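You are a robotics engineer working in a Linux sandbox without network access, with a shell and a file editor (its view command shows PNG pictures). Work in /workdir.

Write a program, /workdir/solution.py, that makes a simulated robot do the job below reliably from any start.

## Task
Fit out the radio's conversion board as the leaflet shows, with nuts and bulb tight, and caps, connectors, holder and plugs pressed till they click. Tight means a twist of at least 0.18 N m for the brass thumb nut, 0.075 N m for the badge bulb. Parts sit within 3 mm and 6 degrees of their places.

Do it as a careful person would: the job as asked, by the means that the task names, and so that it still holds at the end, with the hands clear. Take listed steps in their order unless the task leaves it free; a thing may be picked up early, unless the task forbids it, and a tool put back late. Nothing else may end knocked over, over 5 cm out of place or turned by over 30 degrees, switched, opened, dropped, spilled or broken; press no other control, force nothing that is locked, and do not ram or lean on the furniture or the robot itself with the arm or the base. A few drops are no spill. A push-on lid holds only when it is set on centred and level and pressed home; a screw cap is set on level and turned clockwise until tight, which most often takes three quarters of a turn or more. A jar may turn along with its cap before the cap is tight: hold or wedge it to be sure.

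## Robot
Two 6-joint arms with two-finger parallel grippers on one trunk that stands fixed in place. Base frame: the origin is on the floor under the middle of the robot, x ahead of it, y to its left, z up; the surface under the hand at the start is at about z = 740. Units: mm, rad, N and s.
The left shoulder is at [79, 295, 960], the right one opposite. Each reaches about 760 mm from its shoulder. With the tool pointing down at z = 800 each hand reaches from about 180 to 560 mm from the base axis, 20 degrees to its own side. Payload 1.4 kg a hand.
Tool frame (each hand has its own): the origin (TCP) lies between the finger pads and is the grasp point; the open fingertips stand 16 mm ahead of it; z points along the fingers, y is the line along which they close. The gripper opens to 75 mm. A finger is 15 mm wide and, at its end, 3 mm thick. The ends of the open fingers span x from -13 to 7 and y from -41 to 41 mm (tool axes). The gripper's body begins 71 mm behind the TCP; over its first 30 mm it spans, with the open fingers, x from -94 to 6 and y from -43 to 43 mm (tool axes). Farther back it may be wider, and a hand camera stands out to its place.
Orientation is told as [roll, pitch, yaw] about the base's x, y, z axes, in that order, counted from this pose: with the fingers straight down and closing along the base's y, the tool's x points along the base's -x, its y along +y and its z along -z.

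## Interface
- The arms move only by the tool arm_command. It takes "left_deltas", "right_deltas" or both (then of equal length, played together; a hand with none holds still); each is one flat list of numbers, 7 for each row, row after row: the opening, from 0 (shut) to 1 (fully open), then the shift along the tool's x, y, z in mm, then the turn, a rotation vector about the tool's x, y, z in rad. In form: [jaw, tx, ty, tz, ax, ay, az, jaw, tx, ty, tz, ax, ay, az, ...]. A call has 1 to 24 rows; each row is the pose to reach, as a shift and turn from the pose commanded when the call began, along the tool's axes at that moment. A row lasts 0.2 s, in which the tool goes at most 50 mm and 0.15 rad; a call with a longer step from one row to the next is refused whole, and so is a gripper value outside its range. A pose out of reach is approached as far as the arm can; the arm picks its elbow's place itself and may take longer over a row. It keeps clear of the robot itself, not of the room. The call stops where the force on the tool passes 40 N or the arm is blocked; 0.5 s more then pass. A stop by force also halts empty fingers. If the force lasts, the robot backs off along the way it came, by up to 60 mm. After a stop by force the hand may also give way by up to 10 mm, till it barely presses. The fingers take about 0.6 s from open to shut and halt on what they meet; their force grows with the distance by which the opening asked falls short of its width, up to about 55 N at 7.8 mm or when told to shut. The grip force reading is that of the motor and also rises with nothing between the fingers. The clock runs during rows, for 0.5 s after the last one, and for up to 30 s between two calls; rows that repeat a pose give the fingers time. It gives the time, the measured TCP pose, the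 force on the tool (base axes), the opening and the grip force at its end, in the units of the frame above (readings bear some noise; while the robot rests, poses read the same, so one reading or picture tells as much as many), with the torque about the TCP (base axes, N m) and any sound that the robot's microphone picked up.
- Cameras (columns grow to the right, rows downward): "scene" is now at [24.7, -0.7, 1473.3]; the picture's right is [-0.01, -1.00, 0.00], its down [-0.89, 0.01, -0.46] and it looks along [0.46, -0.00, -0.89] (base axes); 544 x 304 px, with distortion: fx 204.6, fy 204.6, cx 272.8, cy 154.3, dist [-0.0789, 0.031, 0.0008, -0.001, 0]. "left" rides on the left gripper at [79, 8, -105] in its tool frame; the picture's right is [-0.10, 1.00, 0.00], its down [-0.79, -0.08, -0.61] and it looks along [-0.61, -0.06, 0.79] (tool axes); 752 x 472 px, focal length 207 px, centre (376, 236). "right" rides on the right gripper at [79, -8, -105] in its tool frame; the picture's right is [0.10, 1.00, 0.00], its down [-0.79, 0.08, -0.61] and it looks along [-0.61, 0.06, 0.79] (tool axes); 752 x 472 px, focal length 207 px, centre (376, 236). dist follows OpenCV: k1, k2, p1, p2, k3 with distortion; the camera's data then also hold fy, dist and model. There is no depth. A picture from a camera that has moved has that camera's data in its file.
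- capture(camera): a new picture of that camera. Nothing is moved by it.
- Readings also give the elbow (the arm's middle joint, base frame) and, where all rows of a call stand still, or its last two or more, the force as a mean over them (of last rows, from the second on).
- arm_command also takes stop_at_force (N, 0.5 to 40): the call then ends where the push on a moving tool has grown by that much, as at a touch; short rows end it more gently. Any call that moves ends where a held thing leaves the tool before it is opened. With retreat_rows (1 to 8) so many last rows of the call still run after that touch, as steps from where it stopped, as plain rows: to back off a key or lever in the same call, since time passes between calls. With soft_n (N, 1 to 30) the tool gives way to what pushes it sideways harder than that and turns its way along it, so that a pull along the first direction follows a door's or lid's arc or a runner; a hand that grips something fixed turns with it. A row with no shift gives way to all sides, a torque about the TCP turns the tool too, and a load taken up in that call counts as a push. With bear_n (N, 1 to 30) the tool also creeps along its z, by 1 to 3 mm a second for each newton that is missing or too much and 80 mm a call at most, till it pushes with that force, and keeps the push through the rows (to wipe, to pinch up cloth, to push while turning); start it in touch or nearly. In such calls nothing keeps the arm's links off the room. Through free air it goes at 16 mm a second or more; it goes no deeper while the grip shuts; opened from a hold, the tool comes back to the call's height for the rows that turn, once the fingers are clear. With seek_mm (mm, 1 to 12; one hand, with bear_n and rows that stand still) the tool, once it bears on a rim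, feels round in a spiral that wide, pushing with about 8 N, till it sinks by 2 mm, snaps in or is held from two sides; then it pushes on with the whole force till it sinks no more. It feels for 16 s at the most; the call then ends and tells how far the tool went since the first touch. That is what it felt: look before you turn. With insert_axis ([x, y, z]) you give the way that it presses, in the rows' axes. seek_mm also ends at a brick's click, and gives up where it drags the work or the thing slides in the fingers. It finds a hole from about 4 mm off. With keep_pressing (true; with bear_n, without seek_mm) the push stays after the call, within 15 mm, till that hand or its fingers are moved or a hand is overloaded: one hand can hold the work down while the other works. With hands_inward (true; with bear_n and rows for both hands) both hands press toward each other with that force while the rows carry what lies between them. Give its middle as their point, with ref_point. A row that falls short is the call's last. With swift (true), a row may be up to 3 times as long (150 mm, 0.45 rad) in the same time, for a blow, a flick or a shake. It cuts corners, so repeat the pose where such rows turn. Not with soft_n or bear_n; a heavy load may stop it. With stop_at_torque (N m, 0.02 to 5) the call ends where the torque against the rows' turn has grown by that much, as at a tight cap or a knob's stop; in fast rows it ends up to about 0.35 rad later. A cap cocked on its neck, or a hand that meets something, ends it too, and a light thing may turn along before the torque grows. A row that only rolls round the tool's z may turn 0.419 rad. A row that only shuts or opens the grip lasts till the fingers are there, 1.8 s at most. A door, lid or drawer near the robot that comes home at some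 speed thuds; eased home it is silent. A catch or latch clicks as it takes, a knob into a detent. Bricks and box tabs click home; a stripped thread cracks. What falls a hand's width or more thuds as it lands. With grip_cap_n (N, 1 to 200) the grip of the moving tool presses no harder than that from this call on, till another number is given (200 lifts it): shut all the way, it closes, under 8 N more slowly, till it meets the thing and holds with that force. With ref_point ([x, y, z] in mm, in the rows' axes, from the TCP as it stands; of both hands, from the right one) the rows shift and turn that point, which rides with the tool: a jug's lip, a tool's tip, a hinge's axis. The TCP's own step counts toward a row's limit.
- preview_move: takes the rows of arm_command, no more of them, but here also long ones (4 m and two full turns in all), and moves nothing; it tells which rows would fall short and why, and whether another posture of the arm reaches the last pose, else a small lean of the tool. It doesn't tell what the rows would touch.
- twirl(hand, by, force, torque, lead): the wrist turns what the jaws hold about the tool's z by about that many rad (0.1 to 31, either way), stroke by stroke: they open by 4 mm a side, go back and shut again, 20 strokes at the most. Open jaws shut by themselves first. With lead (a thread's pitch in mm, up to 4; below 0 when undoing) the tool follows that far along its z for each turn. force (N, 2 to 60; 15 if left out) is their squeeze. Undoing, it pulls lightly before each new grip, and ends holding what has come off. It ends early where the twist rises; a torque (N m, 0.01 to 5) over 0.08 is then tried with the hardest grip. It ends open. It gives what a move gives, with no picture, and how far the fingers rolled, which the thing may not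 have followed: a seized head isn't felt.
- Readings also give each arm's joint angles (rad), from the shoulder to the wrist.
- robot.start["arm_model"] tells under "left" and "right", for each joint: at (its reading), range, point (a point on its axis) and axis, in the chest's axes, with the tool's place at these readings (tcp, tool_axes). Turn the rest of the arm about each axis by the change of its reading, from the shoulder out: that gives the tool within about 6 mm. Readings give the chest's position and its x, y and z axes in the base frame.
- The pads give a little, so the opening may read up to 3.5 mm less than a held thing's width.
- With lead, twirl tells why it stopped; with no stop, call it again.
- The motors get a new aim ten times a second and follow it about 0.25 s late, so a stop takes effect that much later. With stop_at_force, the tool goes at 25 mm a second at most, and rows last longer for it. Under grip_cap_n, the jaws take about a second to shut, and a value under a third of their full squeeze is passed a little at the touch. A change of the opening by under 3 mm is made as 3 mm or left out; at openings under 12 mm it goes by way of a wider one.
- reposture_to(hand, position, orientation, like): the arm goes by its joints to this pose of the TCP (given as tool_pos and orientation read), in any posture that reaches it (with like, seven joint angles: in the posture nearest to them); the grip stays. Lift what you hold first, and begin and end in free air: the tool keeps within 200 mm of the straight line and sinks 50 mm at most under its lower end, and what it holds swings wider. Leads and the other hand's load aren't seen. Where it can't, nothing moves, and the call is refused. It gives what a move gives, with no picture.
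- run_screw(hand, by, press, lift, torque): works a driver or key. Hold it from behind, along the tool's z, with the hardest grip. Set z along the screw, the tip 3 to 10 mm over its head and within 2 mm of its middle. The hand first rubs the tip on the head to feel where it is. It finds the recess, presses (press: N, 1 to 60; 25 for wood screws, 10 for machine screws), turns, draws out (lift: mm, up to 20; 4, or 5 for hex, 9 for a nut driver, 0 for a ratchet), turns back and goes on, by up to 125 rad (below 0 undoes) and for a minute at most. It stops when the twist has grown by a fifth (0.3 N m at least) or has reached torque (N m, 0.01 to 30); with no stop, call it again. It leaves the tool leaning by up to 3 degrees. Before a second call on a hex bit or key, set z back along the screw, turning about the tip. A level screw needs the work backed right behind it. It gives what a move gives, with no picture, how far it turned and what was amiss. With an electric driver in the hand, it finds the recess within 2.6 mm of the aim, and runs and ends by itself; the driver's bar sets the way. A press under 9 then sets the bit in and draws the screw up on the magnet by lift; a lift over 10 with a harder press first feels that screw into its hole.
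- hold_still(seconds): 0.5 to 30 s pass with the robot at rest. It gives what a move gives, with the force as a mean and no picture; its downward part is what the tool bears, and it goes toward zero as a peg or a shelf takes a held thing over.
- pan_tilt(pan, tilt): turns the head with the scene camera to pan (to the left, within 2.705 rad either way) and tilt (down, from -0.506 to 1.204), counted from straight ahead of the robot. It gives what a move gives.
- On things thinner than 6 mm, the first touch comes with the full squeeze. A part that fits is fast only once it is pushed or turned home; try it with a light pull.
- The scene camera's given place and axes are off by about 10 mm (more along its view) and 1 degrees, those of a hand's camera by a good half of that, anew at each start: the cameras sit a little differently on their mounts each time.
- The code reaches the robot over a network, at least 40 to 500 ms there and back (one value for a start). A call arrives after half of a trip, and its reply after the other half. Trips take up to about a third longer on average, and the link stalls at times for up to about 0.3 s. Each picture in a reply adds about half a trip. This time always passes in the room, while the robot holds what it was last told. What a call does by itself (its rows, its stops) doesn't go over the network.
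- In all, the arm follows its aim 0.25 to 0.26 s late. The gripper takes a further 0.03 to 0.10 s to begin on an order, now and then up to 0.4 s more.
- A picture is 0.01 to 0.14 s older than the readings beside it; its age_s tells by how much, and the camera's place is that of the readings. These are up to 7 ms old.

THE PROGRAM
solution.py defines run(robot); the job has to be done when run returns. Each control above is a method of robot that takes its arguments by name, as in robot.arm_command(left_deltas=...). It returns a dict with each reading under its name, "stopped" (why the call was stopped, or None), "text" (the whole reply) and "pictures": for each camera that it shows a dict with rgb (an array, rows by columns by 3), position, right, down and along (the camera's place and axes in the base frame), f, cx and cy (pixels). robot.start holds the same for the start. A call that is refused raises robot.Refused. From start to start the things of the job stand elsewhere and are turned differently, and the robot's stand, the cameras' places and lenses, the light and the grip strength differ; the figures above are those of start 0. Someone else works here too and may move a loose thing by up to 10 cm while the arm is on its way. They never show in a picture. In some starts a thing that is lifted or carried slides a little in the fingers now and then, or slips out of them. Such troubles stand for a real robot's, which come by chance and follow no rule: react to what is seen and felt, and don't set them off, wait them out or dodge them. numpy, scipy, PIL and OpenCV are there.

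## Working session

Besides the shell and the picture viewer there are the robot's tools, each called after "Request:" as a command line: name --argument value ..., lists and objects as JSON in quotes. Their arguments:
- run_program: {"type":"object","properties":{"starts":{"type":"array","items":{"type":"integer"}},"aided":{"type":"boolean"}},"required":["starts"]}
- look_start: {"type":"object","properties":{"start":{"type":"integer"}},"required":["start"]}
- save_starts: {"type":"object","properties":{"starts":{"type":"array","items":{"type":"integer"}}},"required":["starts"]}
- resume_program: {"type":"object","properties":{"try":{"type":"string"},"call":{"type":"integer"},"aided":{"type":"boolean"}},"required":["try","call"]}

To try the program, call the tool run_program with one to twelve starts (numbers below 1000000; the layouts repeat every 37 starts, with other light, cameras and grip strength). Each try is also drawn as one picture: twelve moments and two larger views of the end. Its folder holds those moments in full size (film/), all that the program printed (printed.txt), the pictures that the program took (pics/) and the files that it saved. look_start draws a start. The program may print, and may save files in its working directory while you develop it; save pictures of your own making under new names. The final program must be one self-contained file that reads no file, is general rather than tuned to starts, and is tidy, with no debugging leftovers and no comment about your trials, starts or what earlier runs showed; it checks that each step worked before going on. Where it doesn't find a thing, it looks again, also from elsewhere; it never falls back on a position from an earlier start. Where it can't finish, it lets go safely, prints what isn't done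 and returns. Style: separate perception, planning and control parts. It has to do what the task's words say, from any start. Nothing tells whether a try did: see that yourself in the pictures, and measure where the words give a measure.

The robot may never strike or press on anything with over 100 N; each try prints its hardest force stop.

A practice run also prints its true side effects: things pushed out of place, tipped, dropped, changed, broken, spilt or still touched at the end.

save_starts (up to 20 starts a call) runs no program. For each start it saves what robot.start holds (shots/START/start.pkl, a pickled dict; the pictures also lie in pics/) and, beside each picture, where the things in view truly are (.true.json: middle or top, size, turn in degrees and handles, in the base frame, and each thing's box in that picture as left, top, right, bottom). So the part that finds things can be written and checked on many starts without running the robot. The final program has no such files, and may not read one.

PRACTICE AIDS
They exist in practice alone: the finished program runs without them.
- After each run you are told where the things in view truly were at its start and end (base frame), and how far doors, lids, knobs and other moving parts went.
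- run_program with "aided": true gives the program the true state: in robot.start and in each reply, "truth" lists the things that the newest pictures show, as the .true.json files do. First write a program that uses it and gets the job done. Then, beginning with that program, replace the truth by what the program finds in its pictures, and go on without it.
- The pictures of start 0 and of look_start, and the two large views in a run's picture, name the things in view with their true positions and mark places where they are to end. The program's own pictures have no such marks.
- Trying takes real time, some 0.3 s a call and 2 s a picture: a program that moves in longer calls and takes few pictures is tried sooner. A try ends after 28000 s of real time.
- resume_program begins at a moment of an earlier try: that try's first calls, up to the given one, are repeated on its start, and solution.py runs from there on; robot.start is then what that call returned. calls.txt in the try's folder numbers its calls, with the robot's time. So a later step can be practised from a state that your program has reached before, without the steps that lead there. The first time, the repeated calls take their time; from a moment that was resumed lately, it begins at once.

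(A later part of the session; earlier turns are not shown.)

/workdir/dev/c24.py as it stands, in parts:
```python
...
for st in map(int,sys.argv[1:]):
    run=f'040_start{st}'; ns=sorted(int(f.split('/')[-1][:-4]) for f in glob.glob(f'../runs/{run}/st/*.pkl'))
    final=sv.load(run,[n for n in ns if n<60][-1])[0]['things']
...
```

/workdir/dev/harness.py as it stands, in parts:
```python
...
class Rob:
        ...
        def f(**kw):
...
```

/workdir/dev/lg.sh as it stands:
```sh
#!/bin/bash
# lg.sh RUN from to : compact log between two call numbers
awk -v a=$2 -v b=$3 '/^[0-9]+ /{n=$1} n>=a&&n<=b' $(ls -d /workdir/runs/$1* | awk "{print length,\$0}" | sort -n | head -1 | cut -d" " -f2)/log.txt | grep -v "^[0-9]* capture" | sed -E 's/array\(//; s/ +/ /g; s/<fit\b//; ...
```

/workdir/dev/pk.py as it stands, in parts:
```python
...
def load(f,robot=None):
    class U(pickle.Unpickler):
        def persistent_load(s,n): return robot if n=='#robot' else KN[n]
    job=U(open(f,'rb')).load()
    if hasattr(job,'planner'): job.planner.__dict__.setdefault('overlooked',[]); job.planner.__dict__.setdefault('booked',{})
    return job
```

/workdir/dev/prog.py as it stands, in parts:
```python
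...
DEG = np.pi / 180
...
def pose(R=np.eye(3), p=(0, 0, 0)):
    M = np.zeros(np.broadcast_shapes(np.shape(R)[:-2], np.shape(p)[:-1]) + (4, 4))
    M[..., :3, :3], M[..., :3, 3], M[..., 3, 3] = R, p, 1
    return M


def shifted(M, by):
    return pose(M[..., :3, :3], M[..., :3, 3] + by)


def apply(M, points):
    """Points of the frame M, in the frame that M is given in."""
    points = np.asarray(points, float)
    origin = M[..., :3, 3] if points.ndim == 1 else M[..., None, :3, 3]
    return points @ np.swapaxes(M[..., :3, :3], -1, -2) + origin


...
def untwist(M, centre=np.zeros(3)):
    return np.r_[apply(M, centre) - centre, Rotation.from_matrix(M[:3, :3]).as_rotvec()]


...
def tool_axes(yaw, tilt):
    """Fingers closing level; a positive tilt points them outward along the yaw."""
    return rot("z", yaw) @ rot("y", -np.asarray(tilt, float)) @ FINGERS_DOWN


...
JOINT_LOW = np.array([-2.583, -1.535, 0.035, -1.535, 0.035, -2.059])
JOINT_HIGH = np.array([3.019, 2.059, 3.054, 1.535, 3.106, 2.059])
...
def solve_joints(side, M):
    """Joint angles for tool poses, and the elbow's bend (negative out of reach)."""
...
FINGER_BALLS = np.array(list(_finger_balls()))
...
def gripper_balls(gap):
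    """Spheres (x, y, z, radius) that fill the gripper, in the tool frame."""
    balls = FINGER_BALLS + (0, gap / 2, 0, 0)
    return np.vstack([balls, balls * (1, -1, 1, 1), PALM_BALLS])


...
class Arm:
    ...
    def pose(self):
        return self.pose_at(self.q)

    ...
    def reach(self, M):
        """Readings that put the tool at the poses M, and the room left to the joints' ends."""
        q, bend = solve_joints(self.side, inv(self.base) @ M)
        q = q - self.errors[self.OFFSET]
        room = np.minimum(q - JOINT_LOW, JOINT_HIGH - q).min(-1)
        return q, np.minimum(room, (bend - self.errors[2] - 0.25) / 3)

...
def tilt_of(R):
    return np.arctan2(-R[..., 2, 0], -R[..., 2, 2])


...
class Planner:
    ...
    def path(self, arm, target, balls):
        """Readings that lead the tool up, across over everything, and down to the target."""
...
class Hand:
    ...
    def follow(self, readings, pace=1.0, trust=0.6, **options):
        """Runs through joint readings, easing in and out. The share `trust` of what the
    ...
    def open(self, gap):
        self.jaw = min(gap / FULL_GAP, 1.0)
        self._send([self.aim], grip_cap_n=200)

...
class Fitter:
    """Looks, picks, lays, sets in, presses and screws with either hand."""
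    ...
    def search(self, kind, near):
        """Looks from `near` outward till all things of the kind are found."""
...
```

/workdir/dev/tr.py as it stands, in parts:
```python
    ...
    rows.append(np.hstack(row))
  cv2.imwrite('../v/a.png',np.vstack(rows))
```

```bash
cd /workdir && dev/lg.sh 041_start212 178 215 200 | cut -c1-200 | grep -v "fit board" | head -70; echo ......; dev/lg.sh 041_start212 299 356 200 | cut -c1-200 | grep -v "fit board" | head -110
```

```text
178 363s l travel<_look_at<observe 10 [342.3 159.2 877.7] F [0.6 -0.6 0.6]  gap 75.0 0.2
 fit amplifier 755 0.76 1 [0.9 0.4 1.2 -0.3 0.1 -0. ]
 RESTS [-0.27 0.86 1.24 -0.09 -0.25 -0.01] 
CHECKPOINT 179
STEP fit 5 cap
180 366s l travel<_look_at<observe 7 [270.1 119. 797.9] F [-3.4 1.4 0.5]  gap 75.0 0.1
182 370s l travel<_look_at<observe 4 [249.5 133.8 801.1] F [1.4 -0.7 -0.8]  gap 75.0 0.1
 LEG cap [186. 89. 748.] left yaw 51 tilt -30 askew 38.25 lean 0.12 axis [-0.77 -0.62 -0.12]
184 378s l travel<pick<fetch 11 [181.5 95.6 872.2] F [-0.4 0.2 1. ]  gap 38.0 0.1 left hand out of reach approached as far as the arm can: row 9 (row 9: the arm would meet the robot's body; short by 3
 TROUBLE the arm falls short
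185 379s l open<recover<do 1 [181.1 95.3 872.3] F [-0.8 1.35 0.17]  gap 45.0 0.2
186 380s l glide<recover<do 1 [181.5 95.7 871.7] F [-1.9 0.3 0.3]  gap 45.0 0.0
187 384s l travel<_look_at<observe 12 [371. 249.3 783.4] F [0.4 0.5 1.7]  gap 75.0 0.1
189 388s l travel<_look_at<observe 12 [261.5 137.4 794.7] F [-0.1 0. 1. ]  gap 75.0 0.1
 TROUBLE the cap is not where it was
191 391s l open<recover<do 1 [261.3 137.6 794.6] F [-0.47 -0.08 1.47]  gap 75.0 0.0
192 392s l glide<recover<do 3 [261.3 137.1 801.1] F [0.3 -0.1 -1.4]  gap 75.0 0.0
193 396s l travel<_look_at<observe 14 [360.6 251. 782.9] F [-1.3 0.2 1.9]  gap 75.0 0.0
195 401s l travel<_look_at<observe 17 [366.7 46.8 867.3] F [-4.4 2. 0. ]  gap 75.0 0.0
196 405s l travel<_look_at<observe 16 [256.2 -168.9 790.4] F [-0.8 -0.2 2.1]  gap 75.0 0.0
 LEG cap [264. -91. 746.] left yaw -2 tilt -15 -> yaw 105 tilt 50 [266. 482. 742.] width 12
198 414s l travel<pick<fetch 19 [258.4 -89.5 794.7] F [-0.3 -0.3 1. ]  gap 25.6 0.1
 fit cap 63 0.96 0 [-0.1 0.3 0.2 -0. -0.2 -0.2]
200 416s l glide<pick<fetch 3 [260.3 -90.8 775.8] F [-5.4 6.9 1.1]  gap 25.6 0.0
201 417s l glide<pick<fetch 3 [258.1 -90. 763.9] F [0. -0.4 1.8]  gap 25.6 0.1
 fit cap 72 0.85 0 [-0.2 0.1 0.6 0. 0.2 0.1]
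203 420s l close<pick<fetch 2 [257.7 -90.4 763. ] F [1.1 -0.78 2.13]  gap 10.9 56.5
204 421s l glide<rise<pick 3 [258.6 -88.9 783.2] F [0.6 -1.8 -2.5]  gap 10.9 57.2
 fit cap 57 0.86 1 [-0.9 -0. 0.3 0. 0.8 0.2]
206 425s l travel<lay<fetch 12 [411.8 232.2 870.8] F [4.9 -1.5 -0.5]  gap 10.9 58.1
207 428s l travel<lay<fetch 11 [265.5 475.6 779.9] F [0.3 0.4 1.7]  gap 10.9 56.8
 fit cap 56 0.63 1 [0.1 -0.7 0.2 -0.6 -0. -0.1]
 fit cap 58 0.65 3 [-3.2 13.4 -0.5 0.1 0.1 -0. ]
 fit cap 61 0.75 3 [-3.1 13.1 -0.5 2.2 0.7 -0. ]
209 430s l glide<lay<fetch 3 [264.2 473.5 764.6] F [0.1 -0.6 2.1]  gap 10.9 57.3
210 432s l glide<lay<fetch 3 [262.2 474.2 760.8] F [-0.4 -0.1 3.5]  gap 10.9 56.6
211 433s l open<let_go<lay 1 [261.7 475. 761. ] F [0.46 -0.74 1.14]  gap 19.9 0.1
212 434s l glide<withdraw<let_go 4 [264.9 461.5 785.1] F [0.7 0. -2.6]  gap 19.9 0.1
 fit cap 44 0.77 1 [2.4 -3.6 -0.1 -0.3 0.1 -0.1]
 LEG cap [264. 483. 748.] left yaw 105 tilt -5 -> yaw -118 tilt -5 final lean -0.00 width 12
214 439s l travel<pick<fetch 12 [258.7 480.4 793.1] F [1. 1.3 1.8]  gap 25.9 0.1
 fit cap 63 0.86 0 [0.1 -1.5 0.8 -0.5 0.1 0. ]
......
299 587s l glide<withdraw<let_go 4 [375. 105.6 819.2] F [1.1 -0.6 -1.5]  gap 19.6 0.0
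 fit cap 68 0.80 2 [1.7 0.2 1.4 0.1 -0.4 -0. ]
 RESTS [-0.6 1.02 -0.43 0.07 0.11 0. ] 
CHECKPOINT 300
STEP fit 7 cap
301 593s l travel<_look_at<observe 22 [279. 89.9 799.1] F [0. 0.4 1.9]  gap 74.9 0.1
303 596s l travel<_look_at<observe 5 [199. 89.9 840.5] F [1.6 -2.5 -0.3]  gap 74.9 0.1
305 601s l travel<_look_at<observe 12 [242.2 201.7 794.4] F [-2.3 0.3 1. ]  gap 74.9 0.1
307 605s l travel<_look_at<observe 6 [248.7 54.2 792.6] F [-2.8 0.9 0.1]  gap 74.9 0.0
309 609s l travel<_look_at<observe 4 [286.5 42.4 860.7] F [-0.4 -0.4 -1.2]  gap 74.9 0.1
311 613s l travel<_look_at<observe 8 [272. 114.3 798.3] F [-0.1 0.8 1.5]  gap 74.9 0.1
 TROUBLE the cap is not where it was
313 616s l open<recover<do 1 [271.8 114.5 798.2] F [-0.72 -0.27 1.54]  gap 74.9 0.1
314 617s l glide<recover<do 3 [272.6 113.3 804.9] F [0.3 0.4 -1.7]  gap 74.9 0.1
315 621s l travel<_look_at<observe 14 [308.6 248.3 792.2] F [-0.1 -0.3 2.4]  gap 74.9 0.1
317 625s l travel<_look_at<observe 13 [610.4 479.1 782.6] F [-1.9 -0.2 1.6]  gap 74.9 0.1
 TROUBLE the cap is not where it was
319 627s l open<recover<do 1 [610.2 479. 782.4] F [-0.59 -0.01 1.55]  gap 74.9 0.0
320 628s l glide<recover<do 4 [610.6 478. 800.8] F [-1.8 -1.2 -2. ]  gap 74.9 0.1
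321 632s l travel<_look_at<observe 12 [338.9 263.3 794.1] F [0.2 0.8 1.5]  gap 74.9 0.0
323 636s l travel<_look_at<observe 13 [493.7 490. 815.4] F [-4.9 -3. -0.2]  gap 74.9 0.1
325 640s l travel<_look_at<observe 4 [448. 489.6 826.2] F [4.1 1.4 -0.5]  gap 74.9 0.2
327 645s l travel<_look_at<observe 8 [494.6 556.1 803.8] F [-3.4 -2.9 1.4]  gap 74.9 0.1
329 648s l travel<_look_at<observe 6 [573. 392.8 790.4] F [-2.9 -0.9 2. ]  gap 74.9 0.0
331 652s l travel<_look_at<observe 6 [452.1 406.7 798.3] F [2.6 0.8 -1.6]  gap 74.9 0.1
333 655s l travel<_look_at<observe 6 [311.9 513. 869.7] F [1.6 2.2 -2. ]  gap 74.9 0.1
335 658s l travel<_look_at<observe 5 [286.3 398.5 869.2] F [0.9 2.5 1.6]  gap 74.9 0.1
337 662s l travel<_look_at<observe 9 [388.7 146.9 860. ] F [-3.5 0. 0.5]  gap 74.9 0.0
339 666s l travel<_look_at<observe 5 [269.2 223.2 868.6] F [2.1 -1.3 -0.1]  gap 74.9 0.2
341 670s l travel<_look_at<observe 7 [271. 24.2 871.5] F [-3.3 1.2 -0.4]  gap 74.9 0.1
343 674s l park<travel<_look_at 14 [278.1 473.6 997.7] F [0.8 -0.7 -2.1]  gap 74.9 0.1
344 677s r travel<_look_at<observe 10 [464.3 -239.4 880. ] F [-7. 0.2 -1.2]  gap 74.6 0.0
346 681s r travel<_look_at<observe 8 [315.6 -208.5 869.6] F [3.7 0. -0.9]  gap 74.6 0.0
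348 684s r travel<_look_at<observe 6 [337.4 -347.6 864. ] F [1.4 -0.6 0.4]  gap 74.6 0.1
350 687s r park<travel<_look_at 8 [273.9 -470.8 998. ] F [0.1 0.5 -1.5]  gap 74.6 0.0
351 691s l travel<_look_at<observe 15 [259.3 43.3 800.5] F [-0.2 0.6 0.8]  gap 74.9 0.1
 TROUBLE the cap is not where it was
353 694s l open<recover<do 1 [259.2 43.4 800.5] F [-0.87 0.48 1.54]  gap 74.9 0.1
354 695s l glide<recover<do 3 [258.9 44.6 806.2] F [-0.1 0.1 -2.1]  gap 74.9 0.2
355 698s l travel<_look_at<observe 11 [387.6 227.2 821.4] F [0.1 0.1 1.5]  gap 74.9 0.0
```

View /workdir/runs/041_start212/film.png

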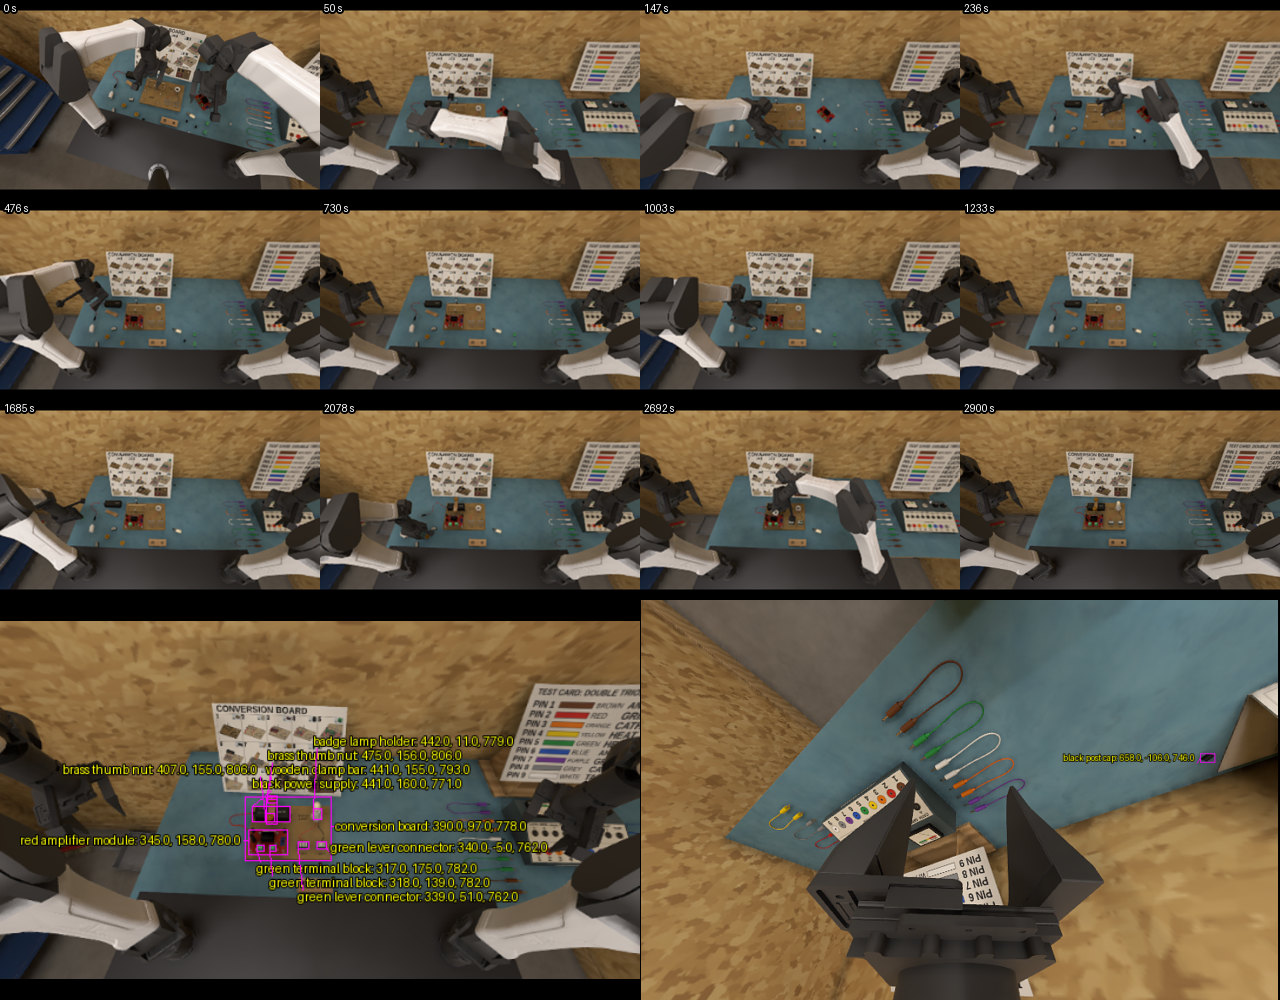

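```bash
cd /workdir/dev && cat > c30.py <<'EOF'
from harness import *
import glob
for run in sys.argv[1:]:
    ns=sorted(int(f.split('/')[-1][:-4]) for f in glob.glob(f'../runs/{run}/st/*.pkl')); last=None
    for n in ns:
        s=pickle.load(open(f'../runs/{run}/st/{n}.pkl','rb'))
        c=[tuple((M[:2,3]/10).round().astype(int)*10) for k,M,h in s['things'] if k=='cap' and not h and M[2,3]<757]
        if last is None or len(c)!=len(last) or any(norm(np.subtract(a,b))>25 for a,b in zip(c,last)): print(run,n,[tuple(map(int,x)) for x in c]); last=c
        if n>420: break
    print([(k,M[:3,3].round()) for k,M,h in s['things'] if k in('board','leaflet','stand')])
EOF
python c30.py 041_start212 040_start27; ls ../shots | tr '\n' ' '
```

```text
041_start212 6 []
041_start212 12 [(200, 150)]
041_start212 26 [(200, 150), (260, -90)]
041_start212 28 [(200, 150), (260, -90), (250, -150)]
041_start212 37 [(200, 150), (260, -90), (250, -150), (150, -180)]
041_start212 42 [(260, -90), (250, -150), (150, -180)]
041_start212 63 [(190, 90), (260, -90), (250, -150)]
041_start212 194 [(260, -90), (250, -150)]
041_start212 205 [(250, -150)]
041_start212 213 [(260, 480), (250, -150)]
041_start212 221 [(250, -150)]
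041_start212 249 []
041_start212 256 [(370, -150)]
041_start212 266 []
041_start212 274 [(340, 490)]
041_start212 284 []
041_start212 306 [(570, 430)]
041_start212 312 [(570, 430), (180, 100)]
041_start212 316 [(570, 430)]
041_start212 322 []
041_start212 340 [(180, 90)]
041_start212 356 []
041_start212 366 [(190, 90)]
041_start212 396 []
041_start212 405 [(180, 80)]
[('board', array([397.,  97., 740.])), ('leaflet', array([551., 141., 740.])), ('stand', array([229.,  10., 740.]))]
040_start27 6 []
040_start27 12 [(200, 160)]
040_start27 26 [(200, 160), (260, -90)]
040_start27 28 [(200, 160), (260, -90), (250, -150)]
040_start27 50 [(200, 150), (260, -90), (250, -150), (640, -40)]
040_start27 57 [(260, -90), (250, -150), (640, -40)]
040_start27 64 [(230, 470), (260, -90), (250, -150), (640, -40)]
040_start27 71 [(230, 470), (260, -90), (250, -150)]
040_start27 106 [(230, 470), (260, -90), (250, -150), (460, -150)]
040_start27 201 [(230, 470), (260, -90), (250, -150), (460, -140), (450, -200)]
040_start27 204 [(230, 470), (260, -90), (250, -150)]
[('board', array([401.,  92., 740.])), ('leaflet', array([553., 133., 740.])), ('stand', array([230.,   7., 740.]))]
0 1 10 11 12 13 14 15 16 17 18 19 2 3 4 5 6 7 8 9 
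```

Request:
look_start --start 27

```text
clock: 0.0
left_tool_pos: [303.6, 137.8, 970.5]
left_orientation: [-0.005, 0.0, -0.005]
left_force: [-1.0, 0.6, -0.1]
left_moment: [-0.02, 0.01, -0.01]
left_finger_gap: 75.0
left_grip_force: 0.1
left_joint angles: [0.511, 0.22, 0.0, 1.618, 1.3, 1.566, 0.506]
left_elbow: [128.0, 262.3, 1218.0]
right_tool_pos: [261.3, -83.2, 1022.8]
right_orientation: [0.0, -0.007, 0.005]
right_force: [-0.3, 0.6, -0.1]
right_moment: [-0.03, -0.02, -0.02]
right_finger_gap: 75.0
right_grip_force: 0.0
right_joint angles: [0.726, 0.223, 0.0, 1.405, 1.51, 1.574, 0.721]
right_elbow: [118.8, -248.0, 1217.3]
chest position: [-0.1, -0.1, 960.1]
chest axes: [[1.0, -0.0002, 0.0], [0.0002, 1.0, 0.0], [0.0, 0.0, 1.0]]
head pan, tilt: [0.206, 1.14]
pictures: runs/042_start27/pics/000_scene.png, runs/042_start27/pics/000_right.png, runs/042_start27/pics/000_left.png
```

```bash
cd /workdir && python -c "
import cv2,numpy as np
a=[cv2.imread(f'runs/042_start27/pics/000_{k}.png') for k in ('scene','right','left')]
a=[cv2.resize(x,(1088,int(x.shape[0]*1088/x.shape[1]))) for x in a[:2]]
cv2.imwrite('v/a.png',np.vstack(a))"
```

```text
(no output)
```

Request:
save_starts --starts '[20,21,22,23,24,25,26,27,28,29,30,31]'

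```text
shots/20: start.pkl, pics/000_scene.true.json, pics/000_right.true.json, pics/000_left.true.json
shots/21: start.pkl, pics/000_scene.true.json, pics/000_right.true.json, pics/000_left.true.json
shots/22: start.pkl, pics/000_scene.true.json, pics/000_right.true.json, pics/000_left.true.json
shots/23: start.pkl, pics/000_scene.true.json, pics/000_right.true.json, pics/000_left.true.json
shots/24: start.pkl, pics/000_scene.true.json, pics/000_right.true.json, pics/000_left.true.json
shots/25: start.pkl, pics/000_scene.true.json, pics/000_right.true.json, pics/000_left.true.json
shots/26: start.pkl, pics/000_scene.true.json, pics/000_right.true.json, pics/000_left.true.json
shots/27: start.pkl, pics/000_scene.true.json, pics/000_right.true.json, pics/000_left.true.json
shots/28: start.pkl, pics/000_scene.true.json, pics/000_right.true.json, pics/000_left.true.json
shots/29: start.pkl, pics/000_scene.true.json, pics/000_right.true.json, pics/000_left.true.json
shots/30: start.pkl, pics/000_scene.true.json, pics/000_right.true.json, pics/000_left.true.json
shots/31: start.pkl, pics/000_scene.true.json, pics/000_right.true.json, pics/000_left.true.json
```

View /workdir/v/a.png

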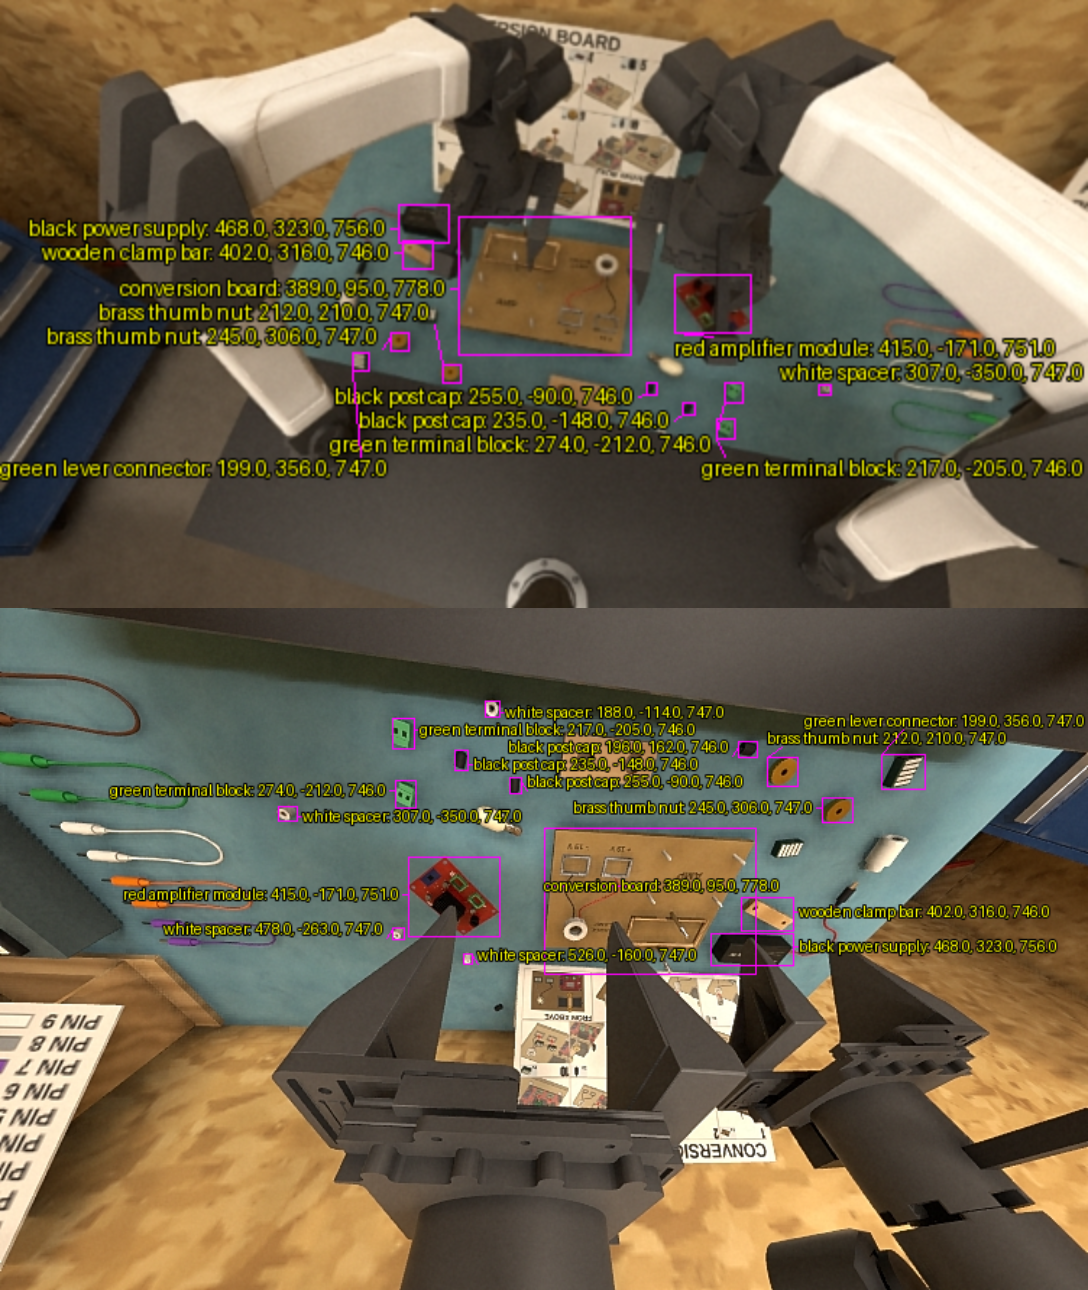

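```bash
cd /workdir && cat > solution.py <<'EOF'
import sys; sys.path.insert(0,'/workdir/dev')
from prog import *
import pickle
def run(robot):
    f=Fitter(robot)
    hands={h.arm.name:h for h in f.hands.values()}
    for h in hands.values(): h.follow([h.arm.reach(h.parking)[0]])
    h=hands['left']; P=pose(tool_axes(0,0),(340,200,960)); h.follow([solve_joints(1,P)[0]],trust=0)
    A=h.aim; rng=np.random.default_rng(1); out=[]
    while len(out)<700:
        y,z,yaw,tilt=rng.uniform(-80,480),rng.choice([rng.uniform(745,800),rng.uniform(800,980)]),rng.uniform(-150,150)*DEG,rng.uniform(-60,40)*DEG
        R=tool_axes(yaw,tilt); xs=np.r_[330,np.arange(290,89,-10)]
        Ms=pose(R,np.c_[xs,0*xs+y,0*xs+z]); q,b=solve_joints(1,Ms)
        ok=(np.minimum(q-JOINT_LOW,JOINT_HIGH-q).min(1)>0.03)&(b>0.3)
        n=len(xs) if ok.all() else ok.argmin()
        if n<12: continue
        rows=[]
        for M in Ms[:n]: rows+=[0.4,*untwist(inv(A)@M)]
        try: r=robot.preview_move(left_deltas=list(map(float,rows)))
        except robot.Refused as e: print('refused',e); continue
        out.append((Ms[:n],r['text']))
        if len(out)<5: print(y,z,yaw/DEG,tilt/DEG,n,r['text'][:900])
    pickle.dump(out,open('probe.pkl','wb'))
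EOF
```

```text
(no output)
```

Request:
run_program --starts '[0]'

```text
start 0: the program ran to its end; ended at 137 s after 703 calls; force stops 0; side effects: none; picture: runs/044_start0/film.png
truly, at the start (base frame, mm): conversion board middle [476.0, 76.0, 778.0], turned -93.0 degrees; red amplifier module middle [549.0, -167.0, 751.0], turned 16.0 degrees; white spacer middle [516.0, -88.0, 747.0], turned 147.0 degrees; white spacer middle [610.0, 142.0, 747.0], turned 158.0 degrees; white spacer middle [439.0, -207.0, 747.0], turned -79.0 degrees; black power supply middle [541.0, 311.0, 756.0], turned 31.0 degrees; wooden clamp bar middle [300.0, 186.0, 746.0], turned -160.0 degrees; black post cap middle [442.0, -302.0, 746.0], turned -131.0 degrees; black post cap middle [299.0, -71.0, 746.0], turned 76.0 degrees; black post cap middle [486.0, -254.0, 746.0], turned -111.0 degrees; black post cap middle [341.0, -92.0, 746.0], turned -155.0 degrees; green terminal block middle [288.0, -139.0, 746.0], turned 174.0 degrees; green terminal block middle [610.0, -39.0, 746.0], turned -128.0 degrees; brass thumb nut middle [308.0, 108.0, 747.0], turned 12.0 degrees; brass thumb nut middle [414.0, 281.0, 747.0], turned -105.0 degrees; green lever connector middle [386.0, 399.0, 747.0], turned 0.0 degrees
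truly, at the end (base frame, mm): conversion board middle [476.0, 76.0, 778.0], turned -93.0 degrees; red amplifier module middle [549.0, -167.0, 751.0], turned 16.0 degrees; white spacer middle [516.0, -88.0, 747.0], turned 147.0 degrees; white spacer middle [591.0, -93.0, 747.0], turned -108.0 degrees; white spacer middle [610.0, 142.0, 747.0], turned 158.0 degrees; white spacer middle [439.0, -207.0, 747.0], turned -79.0 degrees; black power supply middle [541.0, 311.0, 756.0], turned 31.0 degrees; wooden clamp bar middle [300.0, 186.0, 746.0], turned -160.0 degrees; black post cap middle [442.0, -302.0, 746.0], turned -131.0 degrees; black post cap middle [299.0, -71.0, 746.0], turned 76.0 degrees; black post cap middle [486.0, -254.0, 746.0], turned -111.0 degrees; black post cap middle [341.0, -92.0, 746.0], turned -155.0 degrees; green terminal block middle [288.0, -139.0, 746.0], turned 174.0 degrees; green terminal block middle [610.0, -39.0, 746.0], turned -128.0 degrees; brass thumb nut middle [308.0, 108.0, 747.0], turned 12.0 degrees; brass thumb nut middle [414.0, 281.0, 747.0], turned -105.0 degrees
206.62010983214378 825.9487302895341 -56.45056439685436 -17.667355102742434 22 left hand would fall short: row 11, 12, 13, 14, 15, 16, 17, 18, 19, 20, 21, 22 (row 11: the arm would meet the robot's body; short by 6.0 mm and 0.0 rad; no clear posture reaches the last pose from here)
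145.74327241039236 756.1900382371882 75.10940178901578 -31.959124201396012 17 left hand would fall short: row 10, 11, 12, 13, 14, 15, 16, 17 (row 10: the arm would meet the robot's body; short by 9.0 mm and 0.0 rad; no clear posture reaches the last pose from here)
191.70694568171564 798.9405459890681 12.368056664230267 -32.31087959546292 22 left hand would fall short: row 13, 14, 15, 16, 17, 18, 19, 20, 21, 22 (row 13: the arm would meet the robot's body; short by 4.0 mm and 0.0 rad; no clear posture reaches the last pose from here)
9.96512491407104 892.8923453986182 -115.2403162587689 2.3489755537500443 22 every row is in reach
```

```bash
cd /workdir/dev && cat > c31.py <<'EOF'
from prog import *
import pickle
np.set_printoptions(precision=1,suppress=True,linewidth=200)
out=pickle.load(open('../runs/044_start0/probe.pkl','rb'))
D=[];F=[]
import collections; why=collections.Counter()
for Ms,t in out:
    m=re.search(r"\(row (\d+): ([^;]*); short by ([\d.]+) mm",t)
    if not m: F.append(Ms[-1]); why['free']+=1; continue
    why[m[2]]+=1
    if 'body' in m[2] and int(m[1])>2: D.append(shifted(Ms[int(m[1])-1],(float(m[3]),0,0)))
print(why); D=np.array(D);F=np.array(F); pickle.dump((D,F),open('body.pkl','wb'))
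B=gripper_balls(75); B3=gripper_balls(30)
img=np.full((900,1400,3),255,'u1')
for Bs,col in((B3,(255,0,0)),):
  P=apply(D,Bs[:,:3]); k=(P[...,0]-Bs[:,3]).argmin(1); p=P[np.arange(len(P)),k]; x=p[:,0]-Bs[k,3]
  for (xx,y,z),x0,kk in zip(p,x,k):
    c=(0,0,255) if kk>=len(Bs)-5 else (255,0,0) if kk<2*len(FINGER_BALLS) else (0,160,0)
    cv2.circle(img,(int(2*x0),int(2*(1160-z))),3,c,-1); cv2.circle(img,(int(700+y*1.2),int(2*(440-x0))),3,c,-1)
for v in range(0,260,20): cv2.putText(img,str(v),(2*v,890),0,0.35,0); cv2.putText(img,str(v),(1360,2*(440-v)),0,0.35,0)
for v in range(740,1160,20): cv2.putText(img,str(v),(0,2*(1160-v)),0,0.35,0)
for v in range(-100,560,50): cv2.putText(img,str(v),(int(700+v*1.2),890),0,0.35,0)
cv2.imwrite('../v/a.png',img)
EOF
python c31.py
```

```text
Counter({"the arm would meet the robot's body": 612, 'free': 88})
```

View /workdir/v/a.png

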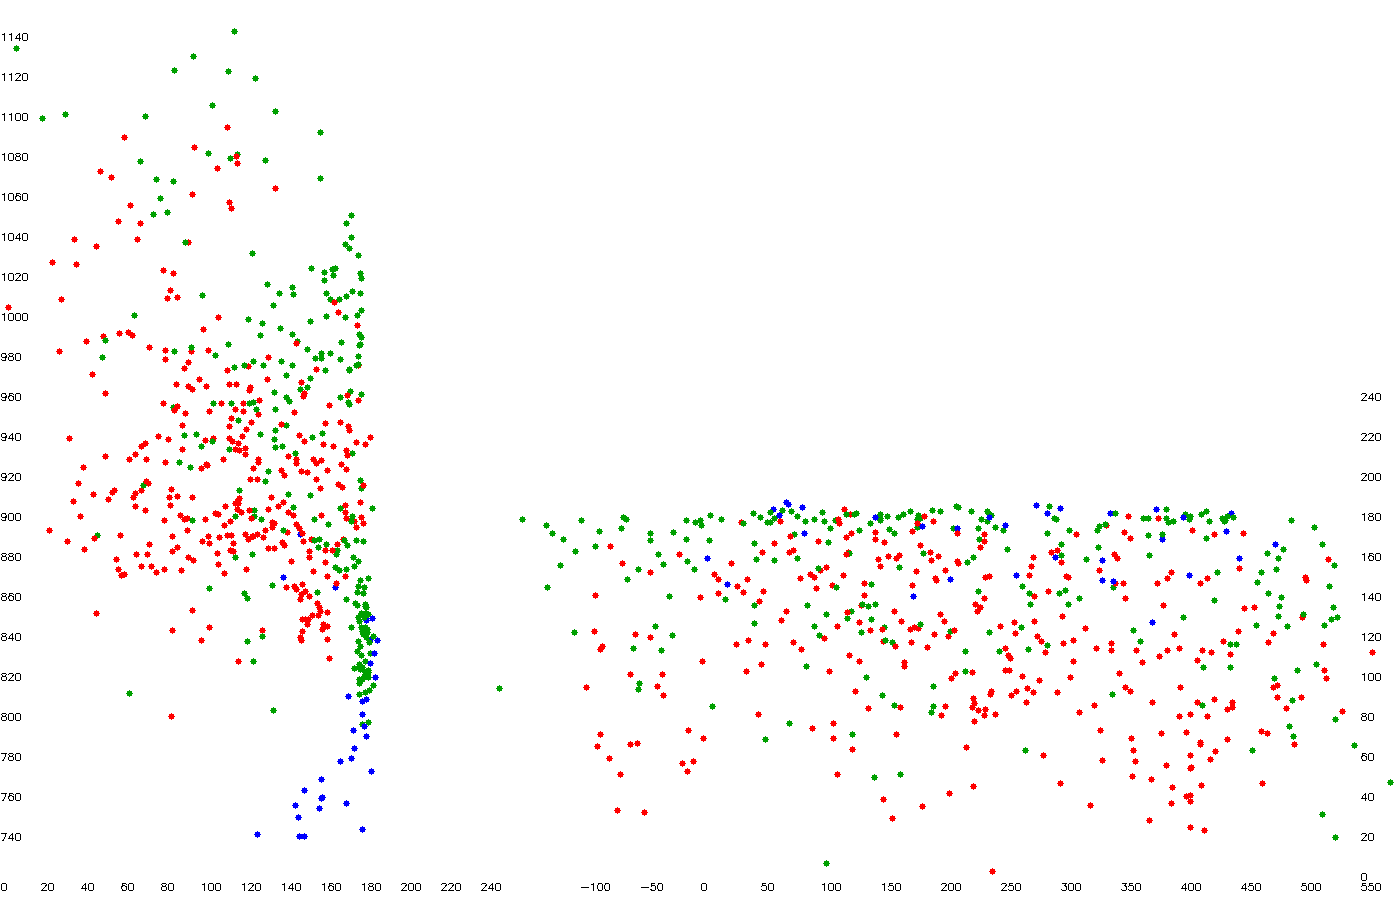

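```bash
cd /workdir/dev && cat > c32.py <<'EOF'
from prog import *
import pickle
from scipy.optimize import least_squares
np.set_printoptions(precision=1,suppress=True,linewidth=200)
D,F=pickle.load(open('body.pkl','rb'))
def dist(p,P):
    x,y,z=np.moveaxis(P,-1,0); X,Z0,Z1,Y,R,ZT=p[:6]
    d=np.stack([x-X,abs(y)-Y,np.maximum(z-Z1,Z0-z)],-1); box=norm(np.maximum(d,0),axis=-1)+np.minimum(d.max(-1),0)
    d=np.stack([np.hypot(x-60,abs(y)-300)-R,z-ZT],-1); cyl=norm(np.maximum(d,0),axis=-1)+np.minimum(d.max(-1),0)
    return box,cyl
for gap in (30,75):
  for cam in (0,1):
    B=gripper_balls(gap); B=B if cam else B[:-5]
    P=apply(D,B[:,:3]); PF=apply(F,B[:,:3])
    f=lambda p,P=P:(np.minimum(*dist(p,P))-B[:,3]).min(1)-p[6]
    r=least_squares(f,[160,810,840,450,80,1000,20],loss='soft_l1',f_scale=2)
    e=f(r.x); print(gap,cam,r.x,np.percentile(e,[0,2,10,50,90,98,100]),'free',np.sort(f(r.x,PF))[:6])
    if gap==30 and not cam:
        bx,cy=[(d-B[:,3]).min(1) for d in dist(r.x,P)]
        print('box',np.percentile(e[bx<cy],[0,2,10,50,90,98,100]),'cyl',np.percentile(e[bx>cy],[0,2,10,50,90,98,100]),(bx>cy).sum())
        for i in np.argsort(-abs(e))[:25]: print(D[i,:3,3],'yaw %.0f tilt %.0f'%(np.arctan2(-D[i,0,1],D[i,1,1])/DEG,tilt_of(D[i])/DEG),'e %.0f box %.0f cyl %.0f'%(e[i],bx[i],cy[i]))
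EOF
python c32.py
```

```text
30 0 [ 246.2  744.3  923.7  501.9  148.9 1045.3  -64.9] [-57.5 -23.  -11.4   0.1   6.4  45.3  83.9] free [-13.4  -5.6  -4.2  -1.8  -0.1   0.2]
box [-57.5 -22.7 -10.4   0.    5.9  43.5  83.9] cyl [-24.4 -23.  -14.2   0.3  20.4  47.4  50.5] 81
[117.   48.3 958.8] yaw 12 tilt 24 e 84 box 19 cyl 63
[292.  189.7 755.2] yaw 16 tilt 14 e 73 box 8 cyl 50
[289.  196.5 759.4] yaw -14 tilt 13 e 72 box 7 cyl 44
[283.  219.2 746.1] yaw 16 tilt 8 e 72 box 7 cyl 48
[286.  232.8 766.4] yaw 25 tilt 14 e 61 box -3 cyl 26
[269.  102.4 754.6] yaw -115 tilt -59 e -57 box -122 cyl 28
[261.  175.  745.5] yaw -112 tilt -59 e -54 box -119 cyl 64
[272.    5.5 762.8] yaw -23 tilt 11 e 54 box -11 cyl 165
[286.   52.5 773.6] yaw -30 tilt 20 e 52 box -13 cyl 100
[259.  372.9 755.6] yaw 22 tilt 3 e 52 box -13 cyl 44
[242.  247.7 909.6] yaw 6 tilt 24 e 51 box -14 cyl -14
[245.  223.3 919.3] yaw 1 tilt 34 e 48 box -7 cyl -17
[124.  149.8 950. ] yaw -146 tilt -28 e 47 box 10 cyl -18
[257.  479.4 761.5] yaw 38 tilt 8 e 46 box -18 cyl 78
[272.  338.4 771.2] yaw -116 tilt -58 e -46 box -111 cyl -21
[235.  309.8 914.4] yaw 24 tilt 19 e 45 box -20 cyl -20
[250.  374.2 931.9] yaw 45 tilt 40 e 44 box -6 cyl -21
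[285.  329.5 780. ] yaw -34 tilt 25 e 44 box -21 cyl -12
[278.  295.7 766.2] yaw -119 tilt -56 e -43 box -108 cyl -3
[249.  371.1 862.1] yaw 18 tilt 17 e 41 box -24 cyl 3
[288.  259.6 775. ] yaw 124 tilt -54 e -38 box -103 cyl -23
[260.  -47.  751.1] yaw -39 tilt 10 e 36 box -29 cyl 126
[276.  380.8 786.3] yaw 43 tilt 23 e 36 box -29 cyl -14
[287.  169.7 785.2] yaw 46 tilt 35 e 35 box -30 cyl 59
[262.  364.5 796.2] yaw -113 tilt -59 e -34 box -99 cyl -32
30 1 [ 345.5  645.9 1012.9  600.6  239.7 1134.4 -164.2] [-57.5 -30.2 -16.7   0.    8.   14.   94. ] free [-27.2 -19.9  -4.6  -1.9   1.8   2.9]
75 0 [148.9 804.3 845.  419.   49.3 976.3  21.3] [-46.4 -11.9  -4.4  -0.2   8.8  61.5  83.6] free [-5.1 -4.6 -3.9 -2.1 -1.9 -1.5]
75 1 [182.3 784.6 864.9 442.8  80.1 982.9 -13.6] [-44.9 -22.4  -8.3  -0.1   6.5  12.9  91.4] free [-18.2 -10.8   1.9   3.2   3.8   4.4]
```

```bash
cd /workdir/dev && cat > c32.py <<'EOF'
from prog import *
import pickle
from scipy.optimize import least_squares
np.set_printoptions(precision=1,suppress=True,linewidth=200)
D,F=pickle.load(open('body.pkl','rb'))
def dist(p,P):
    x,y,z=np.moveaxis(P,-1,0); X,Z0,Z1,Y,R,ZT=p[:6]
    d=np.stack([x-X,abs(y)-Y,np.maximum(z-Z1,Z0-z)],-1); box=norm(np.maximum(d,0),axis=-1)+np.minimum(d.max(-1),0)
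    d=np.stack([np.hypot(x-p[10],abs(y)-300)-R,z-ZT],-1); cyl=norm(np.maximum(d,0),axis=-1)+np.minimum(d.max(-1),0)
    return box,cyl
for gap in (30,75):
    B=gripper_balls(gap)[:-5]
    def g(p,D):
        BB=np.vstack([B,[p[7],0,p[8],p[9]]]); return [d-BB[:,3] for d in dist(p,apply(D,BB[:,:3]))]
    f=lambda p,D=D:np.minimum(*g(p,D)).min(1)-p[6]
    r=least_squares(lambda p:np.r_[f(p),0.5*(p[6]-20)],[155,810,840,450,70,1000,20,75,-105,15,60],loss='cauchy',f_scale=2)
    e=f(r.x); print(gap,r.x,np.percentile(e,[0,2,10,50,90,98,100]),'free',np.sort(f(r.x,F))[:6])
    if gap==30:
        G=g(r.x,D); bx,cy=[d.min(1) for d in G]; k=np.minimum(*G).argmin(1); BB=np.vstack([B,[r.x[7],0,r.x[8],r.x[9]]])
        print('box',np.percentile(e[bx<cy],[0,2,10,50,90,98,100]),'cyl',np.percentile(e[bx>cy],[0,2,10,50,90,98,100]),(bx>cy).sum())
        for i in np.argsort(-abs(e))[:22]: print(D[i,:3,3],'yaw %.0f tilt %.0f'%(np.arctan2(-D[i,0,1],D[i,1,1])/DEG,tilt_of(D[i])/DEG),'e %.0f box %.0f cyl %.0f'%(e[i],bx[i],cy[i]),BB[k[i]],apply(D[i],BB[k[i],:3]))
EOF
python c32.py
```

```text
30 [ 196.2  798.1  874.4  456.1  120.1 1002.6  -14.9   65.6 -108.1   12.1   35.3] [-57.5 -24.3 -12.9  -0.4   4.9  10.5  83.2] free [-24.7 -19.9 -15.  -12.1 -12.   -7.3]
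box [-57.5 -24.5 -10.7  -0.4   4.7   9.2  83.2] cyl [-24.7 -23.2 -16.8  -0.7   5.8  14.3  31.8] 100
[117.   48.3 958.8] yaw 12 tilt 24 e 83 box 68 cyl 99 [ 4.3 16.7 13.8  1.7] [115.3  65.1 944.4]
[269.  102.4 754.6] yaw -115 tilt -59 e -58 box -72 cyl 70 [ -44.    0. -240.   48.] [ 171.8 -104.9  839.2]
[261.  175.  745.5] yaw -112 tilt -59 e -55 box -69 cyl 109 [ -44.    0. -240.   48.] [174.8 -37.3 829.4]
[272.  338.4 771.2] yaw -116 tilt -58 e -47 box -61 cyl 30 [ -44.    0. -240.   48.] [172.  134.8 860.9]
[278.  295.7 766.2] yaw -119 tilt -56 e -44 box -59 cyl 48 [ -44.    0. -240.   48.] [170.2  99.6 863.5]
[288.  259.6 775. ] yaw 124 tilt -54 e -39 box -54 cyl 25 [ -44.    0. -205.   40.] [181.3 418.5 860.7]
[262.  364.5 796.2] yaw -113 tilt -59 e -35 box -50 cyl 20 [ -44.    0. -205.   40.] [185.7 181.6 864.6]
[124.  149.8 950. ] yaw -146 tilt -28 e 32 box 60 cyl 17 [ -3. -36. -71.  10.] [  74.3  159.8 1011.4]
[182.  233.3 976.9] yaw -34 tilt 29 e 31 box 87 cyl 16 [ -4.2 -25.2 -45.   10.2] [ 153.1  222.4 1018.4]
[286.  381.9 778.9] yaw 146 tilt -45 e -28 box -43 cyl 44 [ -44.    0. -125.   36.] [187.  449.  836.1]
[280.   66.8 745.7] yaw -140 tilt -29 e -26 box -41 cyl 129 [ -44.    0. -165.   36.] [190.1  -8.8 869.6]
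[237.  162.8 746.3] yaw -104 tilt -42 e -26 box -41 cyl 102 [ -44.    0. -205.   40.] [195.5  -2.2 868.8]
[163.  401.3 798.8] yaw 14 tilt -1 e -25 box -40 cyl -25 [ -2.9  23.9 -35.    8.9] [160.4 425.2 833.8]
[185.  221.1 897.7] yaw -58 tilt 30 e -25 box 7 cyl -40 [  65.6    0.  -108.1   12.1] [126.6 315.2 958.7]
[252.  308.2 759.7] yaw -112 tilt -44 e -24 box -39 cyl 32 [ -44.    0. -205.   40.] [187.8 145.5 875.2]
[245.  360.9 764.8] yaw -40 tilt 27 e -24 box -39 cyl 20 [  65.6    0.  -108.1   12.1] [162.4 429.1 832. ]
[206.  243.5 873.9] yaw 10 tilt 37 e -23 box -1 cyl -38 [  65.6    0.  -108.1   12.1] [ 89.9 223.3 919.8]
[193.  287.4 863.8] yaw -39 tilt 23 e -23 box -18 cyl -38 [  65.6    0.  -108.1   12.1] [113.8 352.  938.2]
[274.  303.7 753.6] yaw -125 tilt -38 e -23 box -38 cyl 27 [ -44.    0. -165.   36.] [194.6 192.2 855.7]
[184.  336.2 895.2] yaw 56 tilt 34 e -23 box 5 cyl -38 [ -3.  36. -92.  10.] [126.5 315.7 972.9]
[234.  441.7 759.2] yaw -97 tilt -54 e -23 box -38 cyl 19 [ -44.    0. -240.   48.] [206.7 223.  863.7]
[202.  385.3 932.2] yaw -109 tilt -45 e -22 box 28 cyl -37 [-85. -36. -92.  10.] [126.4 279.2 936.1]
75 [ 151.4  802.1  846.3  421.5   58.9  957.9   18.    94.4 -111.6    5.3   54.4] [-45.6 -15.6  -4.1   0.    6.3  12.1  78.4] free [-4.8 -3.2 -2.  -1.9 -1.7 -0.5]
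```

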